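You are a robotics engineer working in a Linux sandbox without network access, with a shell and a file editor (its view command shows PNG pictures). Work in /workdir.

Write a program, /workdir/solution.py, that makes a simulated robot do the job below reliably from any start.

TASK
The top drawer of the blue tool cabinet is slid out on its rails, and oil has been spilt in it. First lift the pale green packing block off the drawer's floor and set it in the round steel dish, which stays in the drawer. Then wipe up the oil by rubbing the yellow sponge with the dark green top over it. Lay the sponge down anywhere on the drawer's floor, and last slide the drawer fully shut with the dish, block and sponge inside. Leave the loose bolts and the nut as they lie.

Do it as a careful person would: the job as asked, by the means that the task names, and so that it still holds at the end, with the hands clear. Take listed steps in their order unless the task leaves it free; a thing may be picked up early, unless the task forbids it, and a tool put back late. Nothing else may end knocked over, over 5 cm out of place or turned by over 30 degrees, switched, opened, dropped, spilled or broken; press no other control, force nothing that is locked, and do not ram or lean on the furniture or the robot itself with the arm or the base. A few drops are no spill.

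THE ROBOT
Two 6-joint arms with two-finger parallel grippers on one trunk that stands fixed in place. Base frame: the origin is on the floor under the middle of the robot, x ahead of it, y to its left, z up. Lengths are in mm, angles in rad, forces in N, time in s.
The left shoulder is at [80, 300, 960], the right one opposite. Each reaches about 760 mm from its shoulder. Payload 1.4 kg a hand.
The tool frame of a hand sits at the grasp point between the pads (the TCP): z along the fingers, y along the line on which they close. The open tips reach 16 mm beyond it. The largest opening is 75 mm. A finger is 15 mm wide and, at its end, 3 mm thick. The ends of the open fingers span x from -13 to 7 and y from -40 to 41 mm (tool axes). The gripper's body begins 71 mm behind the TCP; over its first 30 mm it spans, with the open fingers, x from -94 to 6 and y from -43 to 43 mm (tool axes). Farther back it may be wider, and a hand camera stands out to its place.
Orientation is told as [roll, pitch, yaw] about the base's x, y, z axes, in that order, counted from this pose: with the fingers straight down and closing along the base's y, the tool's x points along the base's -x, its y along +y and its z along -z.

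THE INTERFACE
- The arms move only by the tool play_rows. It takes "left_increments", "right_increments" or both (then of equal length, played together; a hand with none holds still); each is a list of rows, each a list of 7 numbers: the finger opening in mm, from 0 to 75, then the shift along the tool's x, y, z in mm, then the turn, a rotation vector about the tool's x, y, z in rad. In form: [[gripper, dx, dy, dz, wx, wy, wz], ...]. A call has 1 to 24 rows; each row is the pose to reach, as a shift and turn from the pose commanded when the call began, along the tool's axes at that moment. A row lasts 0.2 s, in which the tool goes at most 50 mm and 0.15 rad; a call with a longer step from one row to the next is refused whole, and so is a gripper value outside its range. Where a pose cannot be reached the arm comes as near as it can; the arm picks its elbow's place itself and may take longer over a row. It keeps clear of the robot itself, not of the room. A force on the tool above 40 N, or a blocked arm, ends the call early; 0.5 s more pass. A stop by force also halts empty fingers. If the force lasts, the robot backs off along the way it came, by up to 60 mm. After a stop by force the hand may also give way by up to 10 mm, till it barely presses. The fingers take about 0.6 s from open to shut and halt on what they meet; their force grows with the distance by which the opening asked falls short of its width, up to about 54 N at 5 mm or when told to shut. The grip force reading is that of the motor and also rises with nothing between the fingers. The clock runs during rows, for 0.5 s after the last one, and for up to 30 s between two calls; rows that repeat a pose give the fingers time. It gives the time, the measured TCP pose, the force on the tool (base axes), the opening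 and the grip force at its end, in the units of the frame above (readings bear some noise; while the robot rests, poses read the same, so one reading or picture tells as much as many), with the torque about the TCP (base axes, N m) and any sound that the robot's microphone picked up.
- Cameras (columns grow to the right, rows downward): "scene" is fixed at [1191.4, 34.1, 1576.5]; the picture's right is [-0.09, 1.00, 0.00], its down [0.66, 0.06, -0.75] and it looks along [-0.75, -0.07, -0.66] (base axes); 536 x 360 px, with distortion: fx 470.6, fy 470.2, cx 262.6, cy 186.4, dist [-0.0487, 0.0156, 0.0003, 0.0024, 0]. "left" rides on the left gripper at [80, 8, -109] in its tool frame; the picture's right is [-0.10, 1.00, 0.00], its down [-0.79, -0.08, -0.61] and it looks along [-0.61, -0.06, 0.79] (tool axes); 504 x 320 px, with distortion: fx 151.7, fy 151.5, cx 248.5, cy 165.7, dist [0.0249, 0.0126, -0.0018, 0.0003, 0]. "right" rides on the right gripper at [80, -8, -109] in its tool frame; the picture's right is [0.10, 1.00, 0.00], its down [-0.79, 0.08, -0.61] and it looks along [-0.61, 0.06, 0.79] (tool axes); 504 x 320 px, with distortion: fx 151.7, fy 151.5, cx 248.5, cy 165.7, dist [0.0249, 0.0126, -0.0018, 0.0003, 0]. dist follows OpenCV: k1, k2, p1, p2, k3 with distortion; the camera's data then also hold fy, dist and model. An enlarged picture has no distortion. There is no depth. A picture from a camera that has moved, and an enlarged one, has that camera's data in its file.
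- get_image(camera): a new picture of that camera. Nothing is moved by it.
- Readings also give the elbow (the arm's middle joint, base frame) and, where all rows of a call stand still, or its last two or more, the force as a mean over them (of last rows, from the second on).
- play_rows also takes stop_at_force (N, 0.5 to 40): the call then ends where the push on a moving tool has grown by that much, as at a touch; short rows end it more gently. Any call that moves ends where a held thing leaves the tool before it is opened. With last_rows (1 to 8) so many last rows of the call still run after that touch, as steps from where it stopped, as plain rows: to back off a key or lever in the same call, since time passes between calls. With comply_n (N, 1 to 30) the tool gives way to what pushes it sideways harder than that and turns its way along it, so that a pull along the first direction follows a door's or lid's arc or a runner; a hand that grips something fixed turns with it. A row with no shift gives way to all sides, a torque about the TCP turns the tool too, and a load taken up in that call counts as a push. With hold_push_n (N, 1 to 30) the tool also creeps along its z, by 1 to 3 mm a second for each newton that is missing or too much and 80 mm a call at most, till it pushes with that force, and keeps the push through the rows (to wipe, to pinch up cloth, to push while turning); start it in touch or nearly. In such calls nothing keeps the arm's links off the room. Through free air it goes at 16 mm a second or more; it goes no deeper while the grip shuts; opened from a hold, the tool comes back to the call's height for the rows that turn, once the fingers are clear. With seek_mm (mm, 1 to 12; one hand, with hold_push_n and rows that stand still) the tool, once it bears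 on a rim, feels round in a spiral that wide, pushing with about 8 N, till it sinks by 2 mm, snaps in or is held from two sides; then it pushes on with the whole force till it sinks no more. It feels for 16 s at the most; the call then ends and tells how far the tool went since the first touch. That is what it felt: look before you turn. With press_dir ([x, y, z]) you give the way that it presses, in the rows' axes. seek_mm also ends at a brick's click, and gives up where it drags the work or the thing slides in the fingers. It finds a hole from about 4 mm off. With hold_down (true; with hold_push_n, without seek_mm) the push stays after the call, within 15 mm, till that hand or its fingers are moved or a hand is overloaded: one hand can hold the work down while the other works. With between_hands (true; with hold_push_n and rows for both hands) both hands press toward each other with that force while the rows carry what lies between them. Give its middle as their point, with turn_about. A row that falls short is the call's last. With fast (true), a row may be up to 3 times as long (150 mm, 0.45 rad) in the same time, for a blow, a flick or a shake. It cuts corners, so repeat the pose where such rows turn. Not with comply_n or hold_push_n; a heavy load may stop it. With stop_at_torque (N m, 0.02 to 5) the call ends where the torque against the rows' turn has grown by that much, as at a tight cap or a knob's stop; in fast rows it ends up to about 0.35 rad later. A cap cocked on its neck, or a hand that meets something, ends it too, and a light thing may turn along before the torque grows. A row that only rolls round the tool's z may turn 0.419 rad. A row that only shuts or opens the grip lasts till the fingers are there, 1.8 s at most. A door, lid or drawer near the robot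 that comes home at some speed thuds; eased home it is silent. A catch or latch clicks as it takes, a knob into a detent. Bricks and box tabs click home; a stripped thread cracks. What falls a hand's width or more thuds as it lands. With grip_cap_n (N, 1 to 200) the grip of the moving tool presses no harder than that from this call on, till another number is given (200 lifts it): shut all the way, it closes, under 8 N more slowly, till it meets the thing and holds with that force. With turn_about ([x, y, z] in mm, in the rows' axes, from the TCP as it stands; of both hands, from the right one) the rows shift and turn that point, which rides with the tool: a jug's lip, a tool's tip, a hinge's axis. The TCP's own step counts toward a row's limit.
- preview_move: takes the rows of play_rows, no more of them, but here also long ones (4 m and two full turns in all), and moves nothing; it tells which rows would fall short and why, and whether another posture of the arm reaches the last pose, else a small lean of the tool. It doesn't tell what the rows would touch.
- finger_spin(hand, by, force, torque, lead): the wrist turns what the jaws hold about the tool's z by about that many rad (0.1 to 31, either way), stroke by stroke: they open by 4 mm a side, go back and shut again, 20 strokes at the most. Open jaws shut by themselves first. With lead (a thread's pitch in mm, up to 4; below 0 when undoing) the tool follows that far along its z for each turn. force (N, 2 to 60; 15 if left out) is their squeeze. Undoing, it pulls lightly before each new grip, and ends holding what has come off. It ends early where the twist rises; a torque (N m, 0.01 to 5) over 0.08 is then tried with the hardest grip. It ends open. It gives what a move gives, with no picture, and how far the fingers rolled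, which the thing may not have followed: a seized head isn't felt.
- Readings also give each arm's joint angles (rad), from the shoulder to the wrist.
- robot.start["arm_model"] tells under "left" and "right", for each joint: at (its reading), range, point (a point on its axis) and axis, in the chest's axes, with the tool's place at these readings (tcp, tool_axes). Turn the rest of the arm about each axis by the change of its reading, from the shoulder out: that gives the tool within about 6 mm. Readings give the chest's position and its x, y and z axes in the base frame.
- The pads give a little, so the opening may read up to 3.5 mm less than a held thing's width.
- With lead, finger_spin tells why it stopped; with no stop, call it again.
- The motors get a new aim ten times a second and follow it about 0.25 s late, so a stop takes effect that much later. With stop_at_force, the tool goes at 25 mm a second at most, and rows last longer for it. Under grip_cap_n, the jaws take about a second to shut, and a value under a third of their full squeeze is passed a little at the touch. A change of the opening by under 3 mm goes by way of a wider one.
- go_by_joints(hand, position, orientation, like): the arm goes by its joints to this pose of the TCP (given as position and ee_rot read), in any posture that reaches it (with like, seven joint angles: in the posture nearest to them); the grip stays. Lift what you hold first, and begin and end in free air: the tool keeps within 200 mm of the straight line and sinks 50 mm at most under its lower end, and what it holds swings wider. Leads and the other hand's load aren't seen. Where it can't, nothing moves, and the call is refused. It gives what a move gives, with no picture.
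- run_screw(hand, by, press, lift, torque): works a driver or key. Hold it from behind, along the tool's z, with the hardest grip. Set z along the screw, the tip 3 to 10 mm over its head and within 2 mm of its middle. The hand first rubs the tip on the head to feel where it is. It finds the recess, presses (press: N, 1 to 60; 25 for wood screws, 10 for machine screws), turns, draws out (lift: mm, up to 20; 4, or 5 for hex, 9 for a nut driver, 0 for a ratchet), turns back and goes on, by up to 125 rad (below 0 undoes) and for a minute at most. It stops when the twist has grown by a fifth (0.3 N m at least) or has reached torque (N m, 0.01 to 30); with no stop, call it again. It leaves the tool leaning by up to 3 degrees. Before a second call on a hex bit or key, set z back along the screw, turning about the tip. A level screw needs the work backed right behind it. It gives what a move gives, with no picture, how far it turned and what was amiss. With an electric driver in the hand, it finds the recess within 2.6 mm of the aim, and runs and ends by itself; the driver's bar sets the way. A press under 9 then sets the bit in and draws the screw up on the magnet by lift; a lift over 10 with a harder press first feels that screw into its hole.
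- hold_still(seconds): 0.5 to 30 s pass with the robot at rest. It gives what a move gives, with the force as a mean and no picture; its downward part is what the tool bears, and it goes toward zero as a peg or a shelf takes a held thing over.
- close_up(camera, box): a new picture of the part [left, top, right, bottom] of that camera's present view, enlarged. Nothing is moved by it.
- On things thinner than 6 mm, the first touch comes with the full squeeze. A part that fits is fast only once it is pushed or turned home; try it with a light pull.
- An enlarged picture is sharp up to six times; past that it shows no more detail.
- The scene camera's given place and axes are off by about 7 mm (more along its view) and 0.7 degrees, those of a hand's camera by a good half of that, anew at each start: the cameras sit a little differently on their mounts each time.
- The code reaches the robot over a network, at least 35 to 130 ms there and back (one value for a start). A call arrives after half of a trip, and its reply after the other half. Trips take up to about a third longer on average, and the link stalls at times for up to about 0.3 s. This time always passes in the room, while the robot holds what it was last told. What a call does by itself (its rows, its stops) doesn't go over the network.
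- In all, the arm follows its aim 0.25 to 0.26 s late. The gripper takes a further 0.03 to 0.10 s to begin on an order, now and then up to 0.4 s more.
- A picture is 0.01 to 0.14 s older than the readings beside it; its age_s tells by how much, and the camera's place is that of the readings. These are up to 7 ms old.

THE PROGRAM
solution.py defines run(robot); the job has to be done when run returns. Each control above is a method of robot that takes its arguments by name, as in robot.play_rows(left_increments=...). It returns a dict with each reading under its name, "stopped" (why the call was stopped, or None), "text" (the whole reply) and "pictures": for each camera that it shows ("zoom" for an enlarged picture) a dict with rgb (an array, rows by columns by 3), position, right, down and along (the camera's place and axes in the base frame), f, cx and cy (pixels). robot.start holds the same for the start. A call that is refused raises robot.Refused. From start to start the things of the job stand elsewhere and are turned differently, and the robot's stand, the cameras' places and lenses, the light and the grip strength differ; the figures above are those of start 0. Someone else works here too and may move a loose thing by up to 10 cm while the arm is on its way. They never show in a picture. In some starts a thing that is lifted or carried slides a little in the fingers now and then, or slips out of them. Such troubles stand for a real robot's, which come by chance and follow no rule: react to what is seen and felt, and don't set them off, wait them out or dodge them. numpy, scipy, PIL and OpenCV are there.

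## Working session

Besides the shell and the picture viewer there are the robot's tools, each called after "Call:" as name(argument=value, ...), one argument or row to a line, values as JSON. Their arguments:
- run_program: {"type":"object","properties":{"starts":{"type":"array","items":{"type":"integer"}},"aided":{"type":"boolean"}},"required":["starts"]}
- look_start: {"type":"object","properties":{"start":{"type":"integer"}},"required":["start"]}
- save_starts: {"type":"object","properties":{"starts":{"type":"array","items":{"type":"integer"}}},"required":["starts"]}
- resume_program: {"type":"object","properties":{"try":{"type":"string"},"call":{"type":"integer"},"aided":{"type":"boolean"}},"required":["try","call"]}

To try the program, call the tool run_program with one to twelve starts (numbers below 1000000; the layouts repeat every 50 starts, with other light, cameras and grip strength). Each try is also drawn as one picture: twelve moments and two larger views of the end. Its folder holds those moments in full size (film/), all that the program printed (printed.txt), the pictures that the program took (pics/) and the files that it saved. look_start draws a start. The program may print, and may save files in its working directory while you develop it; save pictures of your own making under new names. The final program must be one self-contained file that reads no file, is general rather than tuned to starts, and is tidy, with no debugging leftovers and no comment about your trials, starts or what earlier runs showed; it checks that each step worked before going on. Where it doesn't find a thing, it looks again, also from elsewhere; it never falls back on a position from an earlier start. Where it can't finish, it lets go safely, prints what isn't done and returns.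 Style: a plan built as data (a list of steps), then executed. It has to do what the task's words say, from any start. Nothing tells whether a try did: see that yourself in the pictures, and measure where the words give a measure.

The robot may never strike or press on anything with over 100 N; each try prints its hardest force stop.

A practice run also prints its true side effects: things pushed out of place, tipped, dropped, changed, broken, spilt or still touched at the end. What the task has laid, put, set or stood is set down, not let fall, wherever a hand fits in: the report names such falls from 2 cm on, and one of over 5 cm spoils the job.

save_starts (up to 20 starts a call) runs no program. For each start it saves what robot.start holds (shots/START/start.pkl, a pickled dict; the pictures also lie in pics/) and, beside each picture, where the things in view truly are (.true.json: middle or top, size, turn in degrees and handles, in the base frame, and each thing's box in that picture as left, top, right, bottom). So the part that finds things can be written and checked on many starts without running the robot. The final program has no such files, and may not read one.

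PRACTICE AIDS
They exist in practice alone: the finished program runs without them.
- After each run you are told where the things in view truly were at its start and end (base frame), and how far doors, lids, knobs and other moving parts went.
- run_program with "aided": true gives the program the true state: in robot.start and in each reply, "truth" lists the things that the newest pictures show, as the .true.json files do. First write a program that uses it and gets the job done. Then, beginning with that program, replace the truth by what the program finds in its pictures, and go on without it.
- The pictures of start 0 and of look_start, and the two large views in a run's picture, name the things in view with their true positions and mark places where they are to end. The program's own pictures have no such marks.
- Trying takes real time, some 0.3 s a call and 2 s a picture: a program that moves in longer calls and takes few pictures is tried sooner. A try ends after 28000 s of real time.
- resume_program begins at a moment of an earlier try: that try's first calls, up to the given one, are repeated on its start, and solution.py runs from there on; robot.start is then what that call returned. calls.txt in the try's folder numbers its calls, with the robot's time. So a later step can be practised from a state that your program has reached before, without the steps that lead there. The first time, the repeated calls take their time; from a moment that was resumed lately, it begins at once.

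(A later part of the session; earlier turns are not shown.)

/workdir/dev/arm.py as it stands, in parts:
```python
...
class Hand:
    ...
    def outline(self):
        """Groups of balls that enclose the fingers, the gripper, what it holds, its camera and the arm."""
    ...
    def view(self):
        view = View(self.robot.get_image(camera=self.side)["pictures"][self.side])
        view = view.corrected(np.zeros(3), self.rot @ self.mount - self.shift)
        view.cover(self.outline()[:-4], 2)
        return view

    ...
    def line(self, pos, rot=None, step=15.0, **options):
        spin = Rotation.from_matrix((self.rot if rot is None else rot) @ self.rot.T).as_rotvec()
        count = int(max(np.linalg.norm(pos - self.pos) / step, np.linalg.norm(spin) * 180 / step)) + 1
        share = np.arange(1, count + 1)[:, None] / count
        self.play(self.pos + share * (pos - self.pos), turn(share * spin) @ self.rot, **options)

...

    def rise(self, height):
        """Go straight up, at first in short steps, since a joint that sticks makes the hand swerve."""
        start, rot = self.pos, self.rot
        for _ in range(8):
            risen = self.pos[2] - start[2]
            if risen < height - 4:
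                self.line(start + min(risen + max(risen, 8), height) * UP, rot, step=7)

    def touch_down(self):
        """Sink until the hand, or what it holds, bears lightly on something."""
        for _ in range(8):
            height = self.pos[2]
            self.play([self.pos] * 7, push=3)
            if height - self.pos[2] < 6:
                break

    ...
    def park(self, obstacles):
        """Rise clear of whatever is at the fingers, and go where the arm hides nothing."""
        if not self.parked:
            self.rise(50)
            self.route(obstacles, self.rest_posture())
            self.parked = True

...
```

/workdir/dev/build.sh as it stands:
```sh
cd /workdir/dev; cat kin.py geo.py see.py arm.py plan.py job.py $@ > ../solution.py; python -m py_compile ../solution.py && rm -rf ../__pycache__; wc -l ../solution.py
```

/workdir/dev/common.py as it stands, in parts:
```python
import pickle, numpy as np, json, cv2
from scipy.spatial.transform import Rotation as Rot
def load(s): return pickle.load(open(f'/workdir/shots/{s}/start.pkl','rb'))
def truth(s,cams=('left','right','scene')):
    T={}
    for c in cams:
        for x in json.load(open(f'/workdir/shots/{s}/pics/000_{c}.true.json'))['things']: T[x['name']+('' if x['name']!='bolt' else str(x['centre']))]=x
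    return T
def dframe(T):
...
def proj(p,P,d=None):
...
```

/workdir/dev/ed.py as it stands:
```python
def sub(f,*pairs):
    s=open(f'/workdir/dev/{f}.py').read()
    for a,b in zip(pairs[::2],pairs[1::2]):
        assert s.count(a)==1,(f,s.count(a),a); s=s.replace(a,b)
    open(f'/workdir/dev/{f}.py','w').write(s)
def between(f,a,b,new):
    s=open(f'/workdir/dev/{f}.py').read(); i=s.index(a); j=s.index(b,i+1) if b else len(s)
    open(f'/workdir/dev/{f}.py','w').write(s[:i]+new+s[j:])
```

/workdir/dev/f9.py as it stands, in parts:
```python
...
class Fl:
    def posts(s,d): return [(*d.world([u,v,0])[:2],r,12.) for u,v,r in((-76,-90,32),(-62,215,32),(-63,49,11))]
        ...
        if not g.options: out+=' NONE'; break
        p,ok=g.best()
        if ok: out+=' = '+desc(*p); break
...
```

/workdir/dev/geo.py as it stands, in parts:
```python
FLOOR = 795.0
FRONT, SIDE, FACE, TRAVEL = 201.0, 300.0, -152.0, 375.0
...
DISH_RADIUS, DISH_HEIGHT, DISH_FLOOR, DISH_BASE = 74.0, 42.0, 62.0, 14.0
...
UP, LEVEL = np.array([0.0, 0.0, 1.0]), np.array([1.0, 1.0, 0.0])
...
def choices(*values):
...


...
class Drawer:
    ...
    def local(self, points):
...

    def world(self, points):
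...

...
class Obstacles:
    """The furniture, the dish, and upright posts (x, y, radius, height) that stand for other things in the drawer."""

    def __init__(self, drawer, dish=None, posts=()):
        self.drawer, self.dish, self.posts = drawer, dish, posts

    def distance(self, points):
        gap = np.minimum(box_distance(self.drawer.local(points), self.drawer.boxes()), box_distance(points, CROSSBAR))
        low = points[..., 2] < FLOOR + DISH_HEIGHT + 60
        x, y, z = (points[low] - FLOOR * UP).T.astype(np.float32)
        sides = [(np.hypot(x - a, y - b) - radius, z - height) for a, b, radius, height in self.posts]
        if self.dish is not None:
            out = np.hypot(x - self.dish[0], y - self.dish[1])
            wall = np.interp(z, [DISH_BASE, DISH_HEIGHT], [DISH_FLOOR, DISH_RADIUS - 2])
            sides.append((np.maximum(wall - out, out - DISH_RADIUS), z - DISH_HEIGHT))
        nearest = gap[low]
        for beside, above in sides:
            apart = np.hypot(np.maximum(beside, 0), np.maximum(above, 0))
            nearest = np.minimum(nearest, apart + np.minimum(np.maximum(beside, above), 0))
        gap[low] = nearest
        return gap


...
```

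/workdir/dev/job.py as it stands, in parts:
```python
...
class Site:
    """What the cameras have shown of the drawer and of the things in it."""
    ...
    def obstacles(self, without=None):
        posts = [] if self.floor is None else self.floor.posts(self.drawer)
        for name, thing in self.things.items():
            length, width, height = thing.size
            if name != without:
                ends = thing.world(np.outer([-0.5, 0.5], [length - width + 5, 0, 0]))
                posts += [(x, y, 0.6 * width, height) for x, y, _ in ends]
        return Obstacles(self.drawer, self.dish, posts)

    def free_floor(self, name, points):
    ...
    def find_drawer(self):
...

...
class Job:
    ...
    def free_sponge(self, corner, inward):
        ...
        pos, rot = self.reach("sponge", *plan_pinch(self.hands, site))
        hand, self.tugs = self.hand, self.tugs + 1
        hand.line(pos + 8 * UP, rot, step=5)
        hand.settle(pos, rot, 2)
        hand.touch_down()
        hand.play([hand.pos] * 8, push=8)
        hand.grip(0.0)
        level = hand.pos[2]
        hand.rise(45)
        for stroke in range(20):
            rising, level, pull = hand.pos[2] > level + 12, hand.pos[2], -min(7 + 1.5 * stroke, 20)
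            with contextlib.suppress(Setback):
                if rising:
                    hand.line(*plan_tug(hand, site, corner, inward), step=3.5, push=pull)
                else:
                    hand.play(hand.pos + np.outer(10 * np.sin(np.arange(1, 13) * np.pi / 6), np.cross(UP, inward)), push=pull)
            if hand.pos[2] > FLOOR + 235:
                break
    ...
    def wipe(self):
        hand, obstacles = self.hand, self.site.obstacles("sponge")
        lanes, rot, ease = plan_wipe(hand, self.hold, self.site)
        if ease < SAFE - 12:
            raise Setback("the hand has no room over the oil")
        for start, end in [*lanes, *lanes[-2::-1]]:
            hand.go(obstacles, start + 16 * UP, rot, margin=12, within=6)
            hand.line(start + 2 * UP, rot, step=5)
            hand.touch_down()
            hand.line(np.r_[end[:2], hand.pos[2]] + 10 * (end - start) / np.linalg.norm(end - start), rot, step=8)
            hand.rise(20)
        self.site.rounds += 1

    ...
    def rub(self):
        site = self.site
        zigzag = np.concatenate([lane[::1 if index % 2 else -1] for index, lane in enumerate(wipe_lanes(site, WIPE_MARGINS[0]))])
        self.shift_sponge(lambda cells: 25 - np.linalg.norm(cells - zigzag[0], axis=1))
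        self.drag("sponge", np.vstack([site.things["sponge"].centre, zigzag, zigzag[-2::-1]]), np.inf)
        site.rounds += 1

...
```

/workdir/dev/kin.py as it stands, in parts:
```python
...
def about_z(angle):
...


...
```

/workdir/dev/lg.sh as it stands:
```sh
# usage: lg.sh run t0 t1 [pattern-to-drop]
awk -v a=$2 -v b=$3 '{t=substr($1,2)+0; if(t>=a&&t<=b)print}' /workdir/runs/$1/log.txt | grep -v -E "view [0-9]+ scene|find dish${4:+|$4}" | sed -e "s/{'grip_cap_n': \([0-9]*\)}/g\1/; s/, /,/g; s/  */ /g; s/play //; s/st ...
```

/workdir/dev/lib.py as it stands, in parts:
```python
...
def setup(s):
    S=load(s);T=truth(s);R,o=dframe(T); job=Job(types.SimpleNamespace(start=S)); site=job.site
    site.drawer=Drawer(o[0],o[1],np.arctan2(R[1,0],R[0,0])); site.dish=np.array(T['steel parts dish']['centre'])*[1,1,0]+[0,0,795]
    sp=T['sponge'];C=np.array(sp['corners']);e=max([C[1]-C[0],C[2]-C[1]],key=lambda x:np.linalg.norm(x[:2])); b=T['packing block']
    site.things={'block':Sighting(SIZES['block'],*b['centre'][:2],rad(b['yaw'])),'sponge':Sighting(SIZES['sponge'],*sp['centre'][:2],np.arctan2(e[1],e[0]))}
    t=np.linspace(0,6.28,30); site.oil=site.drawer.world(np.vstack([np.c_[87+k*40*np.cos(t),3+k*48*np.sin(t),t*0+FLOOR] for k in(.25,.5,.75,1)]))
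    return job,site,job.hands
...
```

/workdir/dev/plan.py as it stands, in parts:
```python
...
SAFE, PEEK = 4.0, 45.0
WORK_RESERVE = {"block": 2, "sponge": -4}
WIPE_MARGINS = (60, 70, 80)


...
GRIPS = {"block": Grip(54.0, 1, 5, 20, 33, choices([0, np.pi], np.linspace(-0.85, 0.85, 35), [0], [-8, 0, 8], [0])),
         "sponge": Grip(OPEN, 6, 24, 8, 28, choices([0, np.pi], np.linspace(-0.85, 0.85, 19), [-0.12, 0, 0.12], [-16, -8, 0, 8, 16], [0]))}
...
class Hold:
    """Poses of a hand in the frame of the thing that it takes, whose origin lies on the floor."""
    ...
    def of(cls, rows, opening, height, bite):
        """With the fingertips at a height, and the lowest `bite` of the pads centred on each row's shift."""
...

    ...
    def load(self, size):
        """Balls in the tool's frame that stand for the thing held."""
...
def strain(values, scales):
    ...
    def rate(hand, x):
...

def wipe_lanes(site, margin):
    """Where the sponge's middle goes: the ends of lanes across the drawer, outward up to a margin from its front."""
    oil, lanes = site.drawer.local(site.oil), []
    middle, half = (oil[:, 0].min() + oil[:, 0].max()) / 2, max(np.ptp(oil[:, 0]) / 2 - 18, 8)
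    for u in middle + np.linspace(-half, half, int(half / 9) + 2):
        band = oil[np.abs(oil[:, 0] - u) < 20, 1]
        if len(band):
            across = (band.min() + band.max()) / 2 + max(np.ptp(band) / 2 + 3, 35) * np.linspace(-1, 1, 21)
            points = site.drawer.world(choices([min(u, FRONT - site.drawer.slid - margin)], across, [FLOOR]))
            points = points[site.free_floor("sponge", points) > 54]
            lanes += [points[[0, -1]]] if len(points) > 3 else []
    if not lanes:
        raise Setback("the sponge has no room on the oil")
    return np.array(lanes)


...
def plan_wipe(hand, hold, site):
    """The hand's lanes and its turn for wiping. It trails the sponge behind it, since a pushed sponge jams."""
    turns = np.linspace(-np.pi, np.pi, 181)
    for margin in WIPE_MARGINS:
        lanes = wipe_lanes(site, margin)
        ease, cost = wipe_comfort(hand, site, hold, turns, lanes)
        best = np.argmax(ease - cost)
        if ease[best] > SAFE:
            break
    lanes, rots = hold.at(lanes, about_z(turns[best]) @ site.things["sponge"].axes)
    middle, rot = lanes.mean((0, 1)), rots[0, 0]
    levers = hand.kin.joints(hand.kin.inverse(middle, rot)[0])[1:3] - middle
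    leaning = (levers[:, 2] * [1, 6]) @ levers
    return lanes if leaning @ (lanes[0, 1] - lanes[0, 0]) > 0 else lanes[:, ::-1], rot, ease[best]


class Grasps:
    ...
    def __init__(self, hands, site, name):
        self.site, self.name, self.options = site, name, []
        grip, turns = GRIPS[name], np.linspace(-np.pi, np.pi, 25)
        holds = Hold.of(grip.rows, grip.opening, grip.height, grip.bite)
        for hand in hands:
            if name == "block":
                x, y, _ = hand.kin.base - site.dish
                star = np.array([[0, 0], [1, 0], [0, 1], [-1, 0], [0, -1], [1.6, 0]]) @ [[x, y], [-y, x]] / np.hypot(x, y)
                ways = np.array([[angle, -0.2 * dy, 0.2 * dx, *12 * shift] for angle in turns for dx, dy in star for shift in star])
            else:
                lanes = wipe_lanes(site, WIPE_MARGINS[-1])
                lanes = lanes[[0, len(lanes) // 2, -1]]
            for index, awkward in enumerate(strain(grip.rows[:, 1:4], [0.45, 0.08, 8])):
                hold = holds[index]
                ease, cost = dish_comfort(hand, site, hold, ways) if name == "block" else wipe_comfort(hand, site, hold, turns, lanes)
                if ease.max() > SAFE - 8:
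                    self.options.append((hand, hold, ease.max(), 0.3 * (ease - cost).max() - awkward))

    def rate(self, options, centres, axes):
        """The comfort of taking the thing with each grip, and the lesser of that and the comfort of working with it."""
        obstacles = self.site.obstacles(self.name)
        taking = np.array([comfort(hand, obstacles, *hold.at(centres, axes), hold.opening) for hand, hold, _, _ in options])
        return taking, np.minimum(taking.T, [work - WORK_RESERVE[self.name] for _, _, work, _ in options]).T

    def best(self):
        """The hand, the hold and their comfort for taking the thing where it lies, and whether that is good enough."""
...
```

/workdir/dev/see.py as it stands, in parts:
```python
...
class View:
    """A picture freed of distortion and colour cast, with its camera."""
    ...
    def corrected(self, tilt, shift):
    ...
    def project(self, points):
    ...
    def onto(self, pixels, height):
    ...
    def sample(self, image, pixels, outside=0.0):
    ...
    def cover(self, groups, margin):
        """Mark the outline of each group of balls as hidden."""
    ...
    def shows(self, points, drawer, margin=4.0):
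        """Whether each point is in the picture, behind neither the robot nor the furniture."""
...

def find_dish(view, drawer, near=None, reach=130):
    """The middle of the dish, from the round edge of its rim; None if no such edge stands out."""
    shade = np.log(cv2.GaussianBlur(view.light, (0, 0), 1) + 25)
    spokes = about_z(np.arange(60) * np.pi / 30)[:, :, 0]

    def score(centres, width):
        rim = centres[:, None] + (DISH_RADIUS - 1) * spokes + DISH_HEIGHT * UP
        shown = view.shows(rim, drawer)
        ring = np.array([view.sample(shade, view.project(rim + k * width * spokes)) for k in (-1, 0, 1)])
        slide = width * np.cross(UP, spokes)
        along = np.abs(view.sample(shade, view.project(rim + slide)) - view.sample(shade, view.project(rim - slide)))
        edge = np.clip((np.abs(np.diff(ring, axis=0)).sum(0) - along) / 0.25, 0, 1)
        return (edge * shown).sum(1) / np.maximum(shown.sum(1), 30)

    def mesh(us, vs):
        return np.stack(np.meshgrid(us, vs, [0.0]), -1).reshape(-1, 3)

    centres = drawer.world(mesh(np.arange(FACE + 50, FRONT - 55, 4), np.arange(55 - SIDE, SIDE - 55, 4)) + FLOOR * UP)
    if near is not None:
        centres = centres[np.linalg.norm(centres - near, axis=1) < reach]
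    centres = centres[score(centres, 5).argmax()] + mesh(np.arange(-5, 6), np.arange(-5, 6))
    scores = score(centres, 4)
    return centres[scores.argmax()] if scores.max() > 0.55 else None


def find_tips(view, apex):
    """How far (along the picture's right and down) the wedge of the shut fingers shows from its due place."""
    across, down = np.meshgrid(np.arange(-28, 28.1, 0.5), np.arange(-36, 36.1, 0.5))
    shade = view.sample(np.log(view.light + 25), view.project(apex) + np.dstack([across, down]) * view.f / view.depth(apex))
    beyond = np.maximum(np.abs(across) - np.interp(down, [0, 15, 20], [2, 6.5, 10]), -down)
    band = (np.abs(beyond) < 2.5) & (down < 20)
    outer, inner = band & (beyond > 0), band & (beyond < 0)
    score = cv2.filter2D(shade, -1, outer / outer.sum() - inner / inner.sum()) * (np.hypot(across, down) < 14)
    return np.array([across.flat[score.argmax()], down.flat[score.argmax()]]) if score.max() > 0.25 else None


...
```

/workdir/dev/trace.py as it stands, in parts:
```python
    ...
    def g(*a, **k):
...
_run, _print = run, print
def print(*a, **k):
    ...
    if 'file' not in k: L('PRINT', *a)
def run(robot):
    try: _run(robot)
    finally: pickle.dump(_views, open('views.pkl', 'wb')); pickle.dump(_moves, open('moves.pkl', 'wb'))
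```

```bash
cd /workdir/dev; python - <<'E'
from ed import *
between('see','def find_dish(','def find_tips(','''def find_dish(view, drawer, near=None, reach=130):
    """The middle of the dish, from the round edges of its rim and of its floor; None if they don't stand out."""
    shade = np.log(cv2.GaussianBlur(view.light, (0, 0), 1) + 25)
    spokes = about_z(np.arange(60) * np.pi / 30)[:, :, 0]

    def contrast(circle, width):
        ring = np.array([view.sample(shade, view.project(circle + k * width * spokes)) for k in (-1, 0, 1)])
        slide = width * np.cross(UP, spokes)
        along = np.abs(view.sample(shade, view.project(circle + slide)) - view.sample(shade, view.project(circle - slide)))
        return np.clip((np.abs(np.diff(ring, axis=0)).sum(0) - along) / 0.25, 0, 1) * view.shows(circle, drawer)

    def score(centres, width):
        rim, base = (centres[:, None] + radius * spokes + height * UP
                     for radius, height in ((DISH_RADIUS - 1, DISH_HEIGHT), (DISH_FLOOR + 1, DISH_BASE)))
        mouth = view.onto(view.project(base), FLOOR + DISH_HEIGHT) - centres[:, None]
        inside = view.shows(base, drawer) & (np.linalg.norm(mouth[..., :2], axis=-1) < DISH_RADIUS - 6)
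        return (contrast(rim, width).sum(1) / np.maximum(view.shows(rim, drawer).sum(1), 30)
                + 0.4 * (contrast(base, width) * inside).sum(1) / np.maximum(inside.sum(1), 20))

    centres = drawer.world(choices(np.arange(FACE + 50, FRONT - 55, 4), np.arange(55 - SIDE, SIDE - 55, 4), [FLOOR]))
    if near is not None:
        centres = centres[np.linalg.norm(centres - near, axis=1) < reach]
    centres = centres[score(centres, 5).argmax()] + choices(np.arange(-5, 6), np.arange(-5, 6), [0])
    scores = score(centres, 4)
    return centres[scores.argmax()] if scores.max() > 0.72 else None


''')
sub('geo','''    """The furniture, the dish, and upright posts (x, y, radius, height) that stand for other things in the drawer."""''',
'''    """The furniture, the dish as a hollow, and upright posts (x, y, radius, height) that stand for things in the drawer."""''')
sub('job','''        return Obstacles(self.drawer, self.dish, posts)
''','''        if self.dish is not None and without != "block":
            posts.append((*self.dish[:2], DISH_RADIUS, DISH_HEIGHT + 3))
        return Obstacles(self.drawer, self.dish, posts)
''','''            hand.rise(20)
        self.site.rounds''','''            hand.rise(20, 20)
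        self.site.rounds''','''        hand.rise(45)
''','''        hand.rise(45, 45)
''')
between('arm','    def rise(','    def touch_down(','''    def rise(self, height, stride=8):
        """Go straight up, at first in short strides, since a joint that sticks makes the hand swerve."""
        start, rot = self.pos, self.rot
        for _ in range(3 + 40 // stride):
            risen = self.pos[2] - start[2]
            if risen < height - 5:
                self.line(start + min(risen + max(risen, stride), height) * UP, rot, step=7)

''')
sub('arm','self.rise(50)','self.rise(50, 14)')
s=open('lib.py').read().replace("np.c_[87+k*40*np.cos(t),3+k*48*np.sin(t)","np.c_[87+k*46*np.cos(t),2+k*53*np.sin(t)"); open('lib.py','w').write(s)
E
cat > z15.py <<'E'
from lib import *
import glob
o=[]
for s in range(50):
    job,site,H=setup(s); S=load(s); v=View(S['pictures']['scene'])
    for h in H: v.cover(h.outline(),10)
    f=find_drawer(v)
    if f is None: o.append((s,'nodrawer')); continue
    c=find_dish(v.corrected(*f[1:]),f[0]); e=None if c is None else round(np.linalg.norm(f[0].local(c)-site.drawer.local(site.dish)))
    if e is None or e>8: o.append((s,e))
print(o)
E
export OMP_NUM_THREADS=1; (timeout 500 python z15.py; timeout 300 python f9.py sponge '[0,11,12,28,3,40,4]') & timeout 560 python f9.py sponge '[5,6,7,8,13,14,15,16,17,19,2,26]'; wait
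```

```text
 5 80,186 60 | r e15 t43 r1 80,86 | r e15 t29 r-5 90,56 90,26 110,-14 = r e14 t13 r-7 52s
 6 111,228 -77 | r e15 t46 r1 101,198 101,148 91,128 = r e14 t28 r7 31s
 7 105,165 -5 | r e15 t47 r7 62,77 | l e15 t47 r-1 13,-12 = l e13 t33 r-7 50s
[(12, 10), (29, 10)]
 8 132,222 -16 | r e10 t51 r1 87,132 | r e15 t51 r4 77,122 37,43 | l e15 t39 r0 7,-17 = l e15 t33 r-7 69s
 0 58,141 55 | r e15 t41 r1 58,46 | r e15 t33 r1 58,-24 68,-44 68,-58 = r e14 t32 r0 47s
11 123,177 45 NONE 9s
13 59,184 81 | r e15 t52 r8 79,134 79,84 81,81 | r e15 t42 r2 81,41 = l e15 t33 r7 41s
12 37,242 -63 | r e15 t25 r-7 37,202 67,142 = l e13 t33 r7 25s
28 39,231 -80 | r e15 t14 r-7 39,221 80,140 = l e12 t33 r7 26s
 3 83,131 -77 = r e15 t33 r7 9s
14 131,129 31 | r e15 t28 r1 111,59 101,39 | r e15 t18 r-5 57,-48 = r e8 t33 r7 46s
15 74,139 -81 = r e12 t33 r7 9s
16 74,203 11 | r e15 t45 r1 64,183 64,163 44,123 44,104 | r e15 t38 r0 24,44 24,3 = r e7 t32 r0 46s
40 129,230 0 | r e15 t51 r-2 84,140 | r e15 t36 r1 52,42 | r e15 t33 r1 42,2 22,-38 = r e15 t33 r7 66s
 4 71,117 80 NONE 9s
MB 150
17 52,210 71 | r e14 t52 r9 62,190 62,109 | r e15 t48 r2 82,39 = l e15 t33 r7 46s
19 117,216 22 | r e15 t49 r2 117,123 | r e15 t30 r-5 117,25 | l e15 t33 r0 117,-5 127,-25 = l e15 t38 r7 68s
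 2 69,229 47 | r e15 t0 r-0 49,179 49,149 = l e15 t32 r0 32s
26 34,225 61 | r e15 t0 r-0 34,125 = r e15 t32 r0 30s
MB 151
```

```bash
cd /workdir/dev; python - <<'E'
from ed import *
sub('plan','''WIPE_MARGINS = (60, 70, 80)
''','''# Lanes for wiping, each more modest than the last: (margin from the drawer's front, what is cut off each end).
LANE_TRIMS = ((60, 0), (70, 0), (80, 0), (80, 9), (85, 18))
''','''def wipe_lanes(site, margin):
    """Where the sponge's middle goes: the ends of lanes across the drawer, outward up to a margin from its front."""''',
'''def wipe_lanes(site, margin, cut):
    """Where the sponge's middle goes: lanes across the drawer, from the innermost outward, each with its two ends."""''',
'max(np.ptp(band) / 2 + 3, 35) * np.linspace','max(np.ptp(band) / 2 + 3 - cut, 35 - cut / 2) * np.linspace',
'''    for margin in WIPE_MARGINS:
        lanes = wipe_lanes(site, margin)
''','''    for trim in LANE_TRIMS:
        lanes = wipe_lanes(site, *trim)
''')
between('plan','''        self.site, self.name, self.options = site, name, []''','    def rate(self, options','''        self.site, self.name, self.options = site, name, []
        turns = np.linspace(-np.pi, np.pi, 25)
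        if name == "block":
            for hand in hands:
                x, y, _ = hand.kin.base - site.dish
                star = np.array([[0, 0], [1, 0], [0, 1], [-1, 0], [0, -1], [1.6, 0]]) @ [[x, y], [-y, x]] / np.hypot(x, y)
                ways = np.array([[angle, -0.2 * dy, 0.2 * dx, *12 * shift] for angle in turns for dx, dy in star for shift in star])
                self.gather(hand, dish_comfort, ways)
        else:
            for trim in LANE_TRIMS[2:]:
                if sum(work > SAFE for _, _, work, _ in self.options) < 10:
                    lanes, self.options = wipe_lanes(site, *trim), []
                    for hand in hands:
                        self.gather(hand, wipe_comfort, turns, lanes[[0, len(lanes) // 2, -1]])

    def gather(self, hand, work_comfort, *ways):
        grip = GRIPS[self.name]
        holds = Hold.of(grip.rows, grip.opening, grip.height, grip.bite)
        for index, awkward in enumerate(strain(grip.rows[:, 1:4], [0.45, 0.08, 8])):
            ease, cost = work_comfort(hand, self.site, holds[index], *ways)
            if ease.max() > SAFE - 8:
                self.options.append((hand, holds[index], ease.max(), 0.3 * (ease - cost).max() - awkward))

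''')
sub('job','wipe_lanes(site, WIPE_MARGINS[0])','wipe_lanes(site, *LANE_TRIMS[0])')
s=open('f9.py').read().replace("p,ok=g.best()","p,ok=g.best(); out+=f' n{len(g.options)}'"); open('f9.py','w').write(s)
E
export OMP_NUM_THREADS=1; timeout 300 python f9.py sponge '[11,0]' & timeout 300 python f9.py sponge '[4,35]'; wait; sh lg.sh 045_start128 514 560 | cut -c1-80 | tail -22
```

```text
 4 71,117 80 NONE 25s
35 139,140 61 n106 | r e15 t16 r-1 119,130 89,130 69,120 n106 = r e15 t38 r0 26s
MB 149
11 123,177 45 n2 | r e14 t51 r1 113,147 113,74 n2 | r e15 t27 r-8 113,-6 103,-26 n2 STAY l e10 t33 r7 86s
 0 58,141 55 n52 | r e15 t41 r1 58,46 n52 | r e15 t33 r1 58,-24 68,-44 68,-58 n52 = r e14 t32 r0 41s
MB 149
[527] l 9 [237,-63,120] err [6,-1,-3] w 0.0 F [-6,1,1] 
[529] l 5 [196,-64,119] err [0,0,-1] w 0.0 F [-6,2,1] 
[530] l 5 [157,-64,119] err [2,0,0] w 0.0 F [-7,2,1] 
[532] l 5 [117,-64,118] err [1,0,-1] w 0.0 F [-6,0,2] 
[534] l 5 [77,-64,118] err [0,0,0] w 0.0 F [-7,1,0] 
[535] l 5 [38,-64,118] err [1,0,0] w 0.0 F [-10,3,1] 
[537] l 5 [-3,-64,117] err [0,0,-1] w 0.0 F [-10,3,0] 
[538] l 5 [-43,-64,117] err [0,0,0] w 0.0 F [-8,3,0] 
[540] l 5 [-70,-65,117] err [-1,0,0] w 0.0 F [-10,3,0] 
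[541] l 4 [-79,-65,117] err [0,0,0] w 0.0 F [-13,3,3] 
[543] l 4 [-92,-63,118] err [-2,1,1] w 0.0 F [-13,3,2] 
[544] l 4 [-107,-60,143] err [-5,3,25] w 0.0 F [-12,3,2] heard: click 
[546] l 7 [-108,-60,141] err [8,0,15] w 0.0 F [-31,5,8] 
[548] l 5 [-62,-65,116] err [-13,-5,-25] w 0.0 F [5,-1,-2] 
[548] l 2 [-61,-65,123] err [0,0,-1] w 0.0 F [3,0,-2] 
[549] l 2 [-60,-66,127] err [2,-1,-4] w 0.0 F [2,0,-4] 
[550] l 2 [-61,-65,137] err [0,-1,0] w 0.0 F [5,-2,-3] 
[552] l 4 [-62,-64,157] err [0,0,-1] w 0.0 F [-6,2,-2] 
[553] l 2 [-61,-64,167] err [1,0,0] w 0.0 F [1,0,-3] 
[558] l 21 [324,-279,244] err [-4,1,8] w 0.0 F [2,0,3] 
[558] slid 375.0
[558] PRINT The job is done.
```

View /workdir/runs/045_start128/film.png

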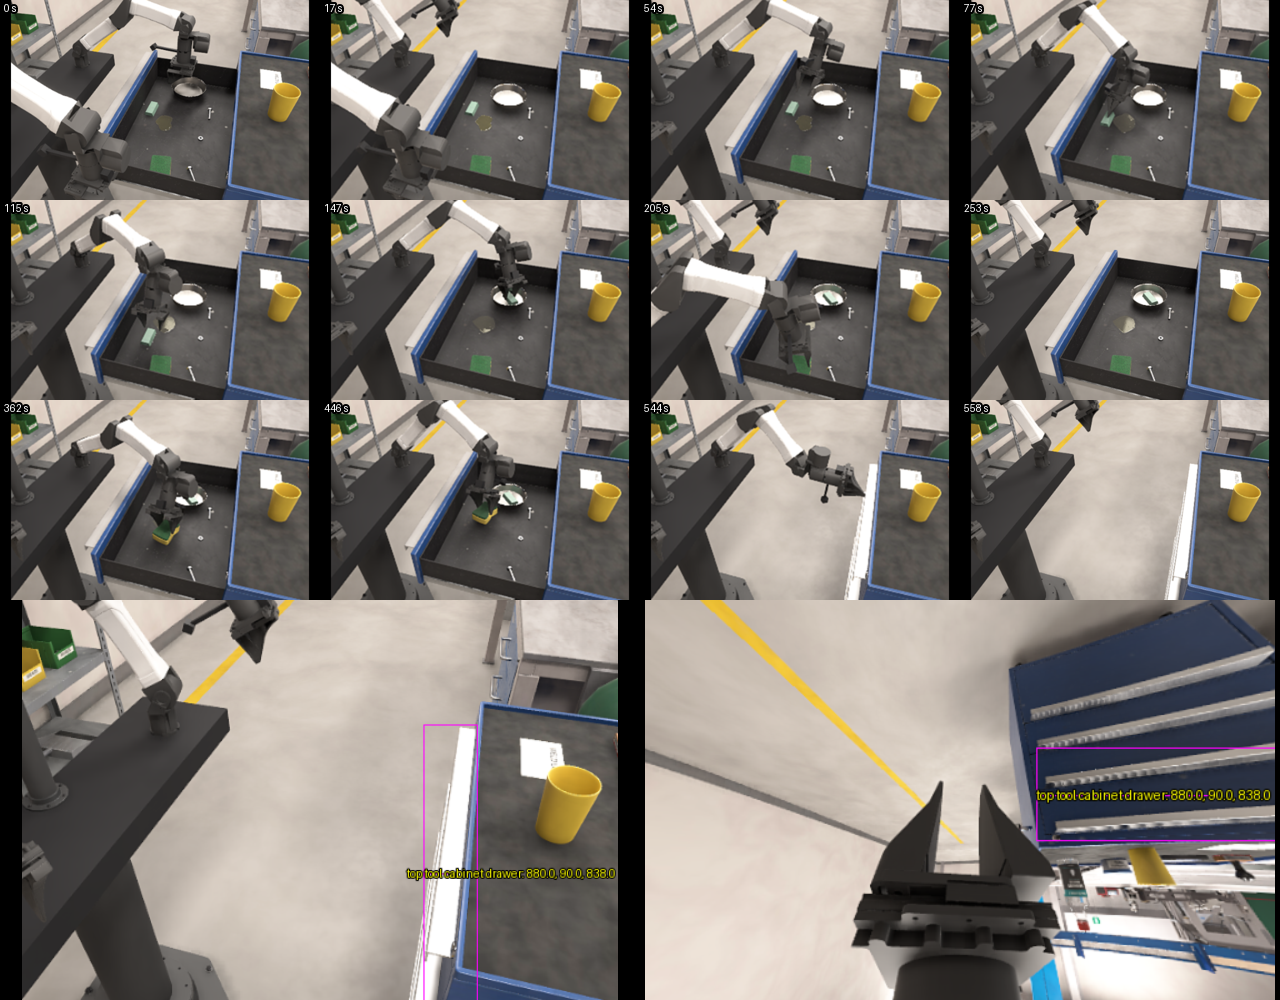

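```bash
cd /workdir/dev; python - <<'E'
from ed import *
sub('trace','''def run(robot):
    try: _run(robot)
''','''class _Late(BaseException): pass
_sv = Site.look
def _look(s):
    if _G.get('t', 0) > 800: raise _Late()
    _sv(s)
Site.look = _look
def run(robot):
    try: _run(robot)
    except _Late: print('OUT OF TRIAL TIME')
''')
E
sh build.sh trace.py; export OMP_NUM_THREADS=1; python mock.py 0 & python mock.py 26 slide stand; wait
```

```text
1680 ../solution.py
Trying to set the packing block in the dish: no hand has room at the block
Trying to set the packing block in the dish: no hand has room at the block
Trying to set the packing block in the dish: no hand has room at the block
The job is done.
0 calls 184 134s {'slid': 375, 'wiped': 11}
Trying to set the packing block in the dish: no hand has room at the block
Trying to wipe up the oil and lay the sponge down: the fingers missed the sponge
The job is done.
26 calls 244 183s {'slid': 375, 'wiped': 6}
```

```bash
cd /workdir/dev; grep -E "hold|drag|route|goals|PRINT|oil|find block" /tmp/mock0/log.txt | head -32 | cut -c1-190; grep -E "hold|drag|route|goals|PRINT" /tmp/mock26/log.txt | head -12 | cut -c1-190;  grep -E "hold|drag|route|goals|find block" ../runs/045_start100/log.txt | head -6 | cut -c1-190
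```

```text
[16]  find block ([143, -46, 0], 41, '')
[16]  find block ([143, -46, 0], 41, '')
[16]  oil 3452 ([51, -292], [191, -164]) [[153, -71, 41], [-41, 191, 7]]
[16] hold? 0.4s left [5, 0, 18] tilt 37 roll 0 ease -39.4
[16] route 3.4s [[143, -46], [123, -16], [93, -16], [53, -36]]
[16] drag 5.4s left [-3, 4, 32] tilt 33 roll -7 ease 2.5
[16]   goals [[128, -16], [98, -16], [58, -36]]
[16] PRINT Trying to set the packing block in the dish: no hand has room at the block
[16]  find block ([143, -46, 0], 41, '')
[16]  oil 4967 ([51, -292], [191, 18]) [[153, -71, 41], [-41, 191, 7]]
[16] hold? 0.4s left [5, 0, 18] tilt 37 roll 0 ease -39.4
[16] route 3.8s [[143, -46], [143, -16], [163, 24], [153, 54], [123, 74], [93, 74], [43, 44], [13, 14], [3, -6], [3, -36]]
[16] drag 5.9s left [17, 7, 32] tilt 36 roll -3 ease 2.6
[16]   goals [[135, -32], [153, 3]]
[16] PRINT Trying to set the packing block in the dish: no hand has room at the block
[16]  find block ([143, -46, 0], 41, '')
[16]  oil 5623 ([45, -292], [191, 108]) [[153, -71, 41], [-41, 191, 7]]
[16] hold? 0.4s left [5, 0, 18] tilt 37 roll 0 ease -39.4
[16] route 3.9s [[143, -46], [123, -46], [103, -36], [83, -46], [63, -76], [23, -76], [13, -66]]
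[16] drag 6.0s left [-3, 3, 32] tilt 33 roll -7 ease 2.5
[16]   goals [[127, -46], [107, -36], [87, -46], [67, -76], [27, -76], [17, -66]]
[16] PRINT Trying to set the packing block in the dish: no hand has room at the block
[16]  find block ([143, -46, 0], 41, '')
[16]  oil 5653 ([45, -292], [191, 108]) [[157, -74, 40], [-41, 191, 7]]
[16] hold? 0.5s left [5, 0, 18] tilt 37 roll 0 ease -39.4
[16] route 3.8s [[143, -46], [113, -46], [63, -76], [23, -76], [13, -66]]
[16] drag 5.4s left [-18, -3, 33] tilt 28 roll -11 ease 4.7
[16]   goals [[125, -31], [75, -61], [35, -61], [25, -51]]
[17]  find block ([143, -46, 0], 41, '')
[19]  find block ([143, -46, 0], 41, '')
[37]  find block ([13, -66, 0], 41, '')
[37]  oil 5660 ([45, -292], [191, 108]) [[158, -75, 39], [-41, 191, 7]]
[25] hold? 0.1s left [-3, 0, 18] tilt 29 roll 0 ease -72.0
[25] route 2.7s [[165, -63], [135, -3], [135, 17], [125, 27], [25, 27]]
[25] drag 6.2s right [-8, 2, 34] tilt 33 roll 9 ease 2.3
[25]   goals [[143, 0], [143, 20], [133, 30], [33, 30]]
[25] PRINT Trying to set the packing block in the dish: no hand has room at the block
[25] hold? 0.1s left [-3, 0, 18] tilt 29 roll 0 ease -72.0
[25] route 3.2s [[165, -63], [165, -43], [155, -23], [155, 37], [125, 87], [105, 97], [85, 97], [25, 57]]
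[25] drag 7.2s right [7, 2, 34] tilt 33 roll 16 ease 5.1
[25]   goals [[161, -49], [151, -29], [151, 31], [121, 81], [102, 91]]
[47] hold? 0.1s left [-14, 0, 18] tilt 40 roll 0 ease -65.5
[47] route 3.4s [[108, 96], [78, 96], [58, 86], [28, 56]]
[47] drag 6.8s right [-8, 4, 32] tilt 13 roll -4 ease 15.0
[26]  find block ([150, -66, 0], 42, '')
[26]  find block ([148, -67, 0], 41, '')
[26] hold? 0.4s right [-10, 0, 19] tilt 17 roll 0 ease -24.3
[26] route 4.1s [[148, -67], [78, -97], [48, -97], [28, -77]]
[26] drag 5.7s left [-1, -2, 32] tilt 25 roll -19 ease 15.0
[26]   goals [[78, -95], [48, -95], [28, -75]]
```

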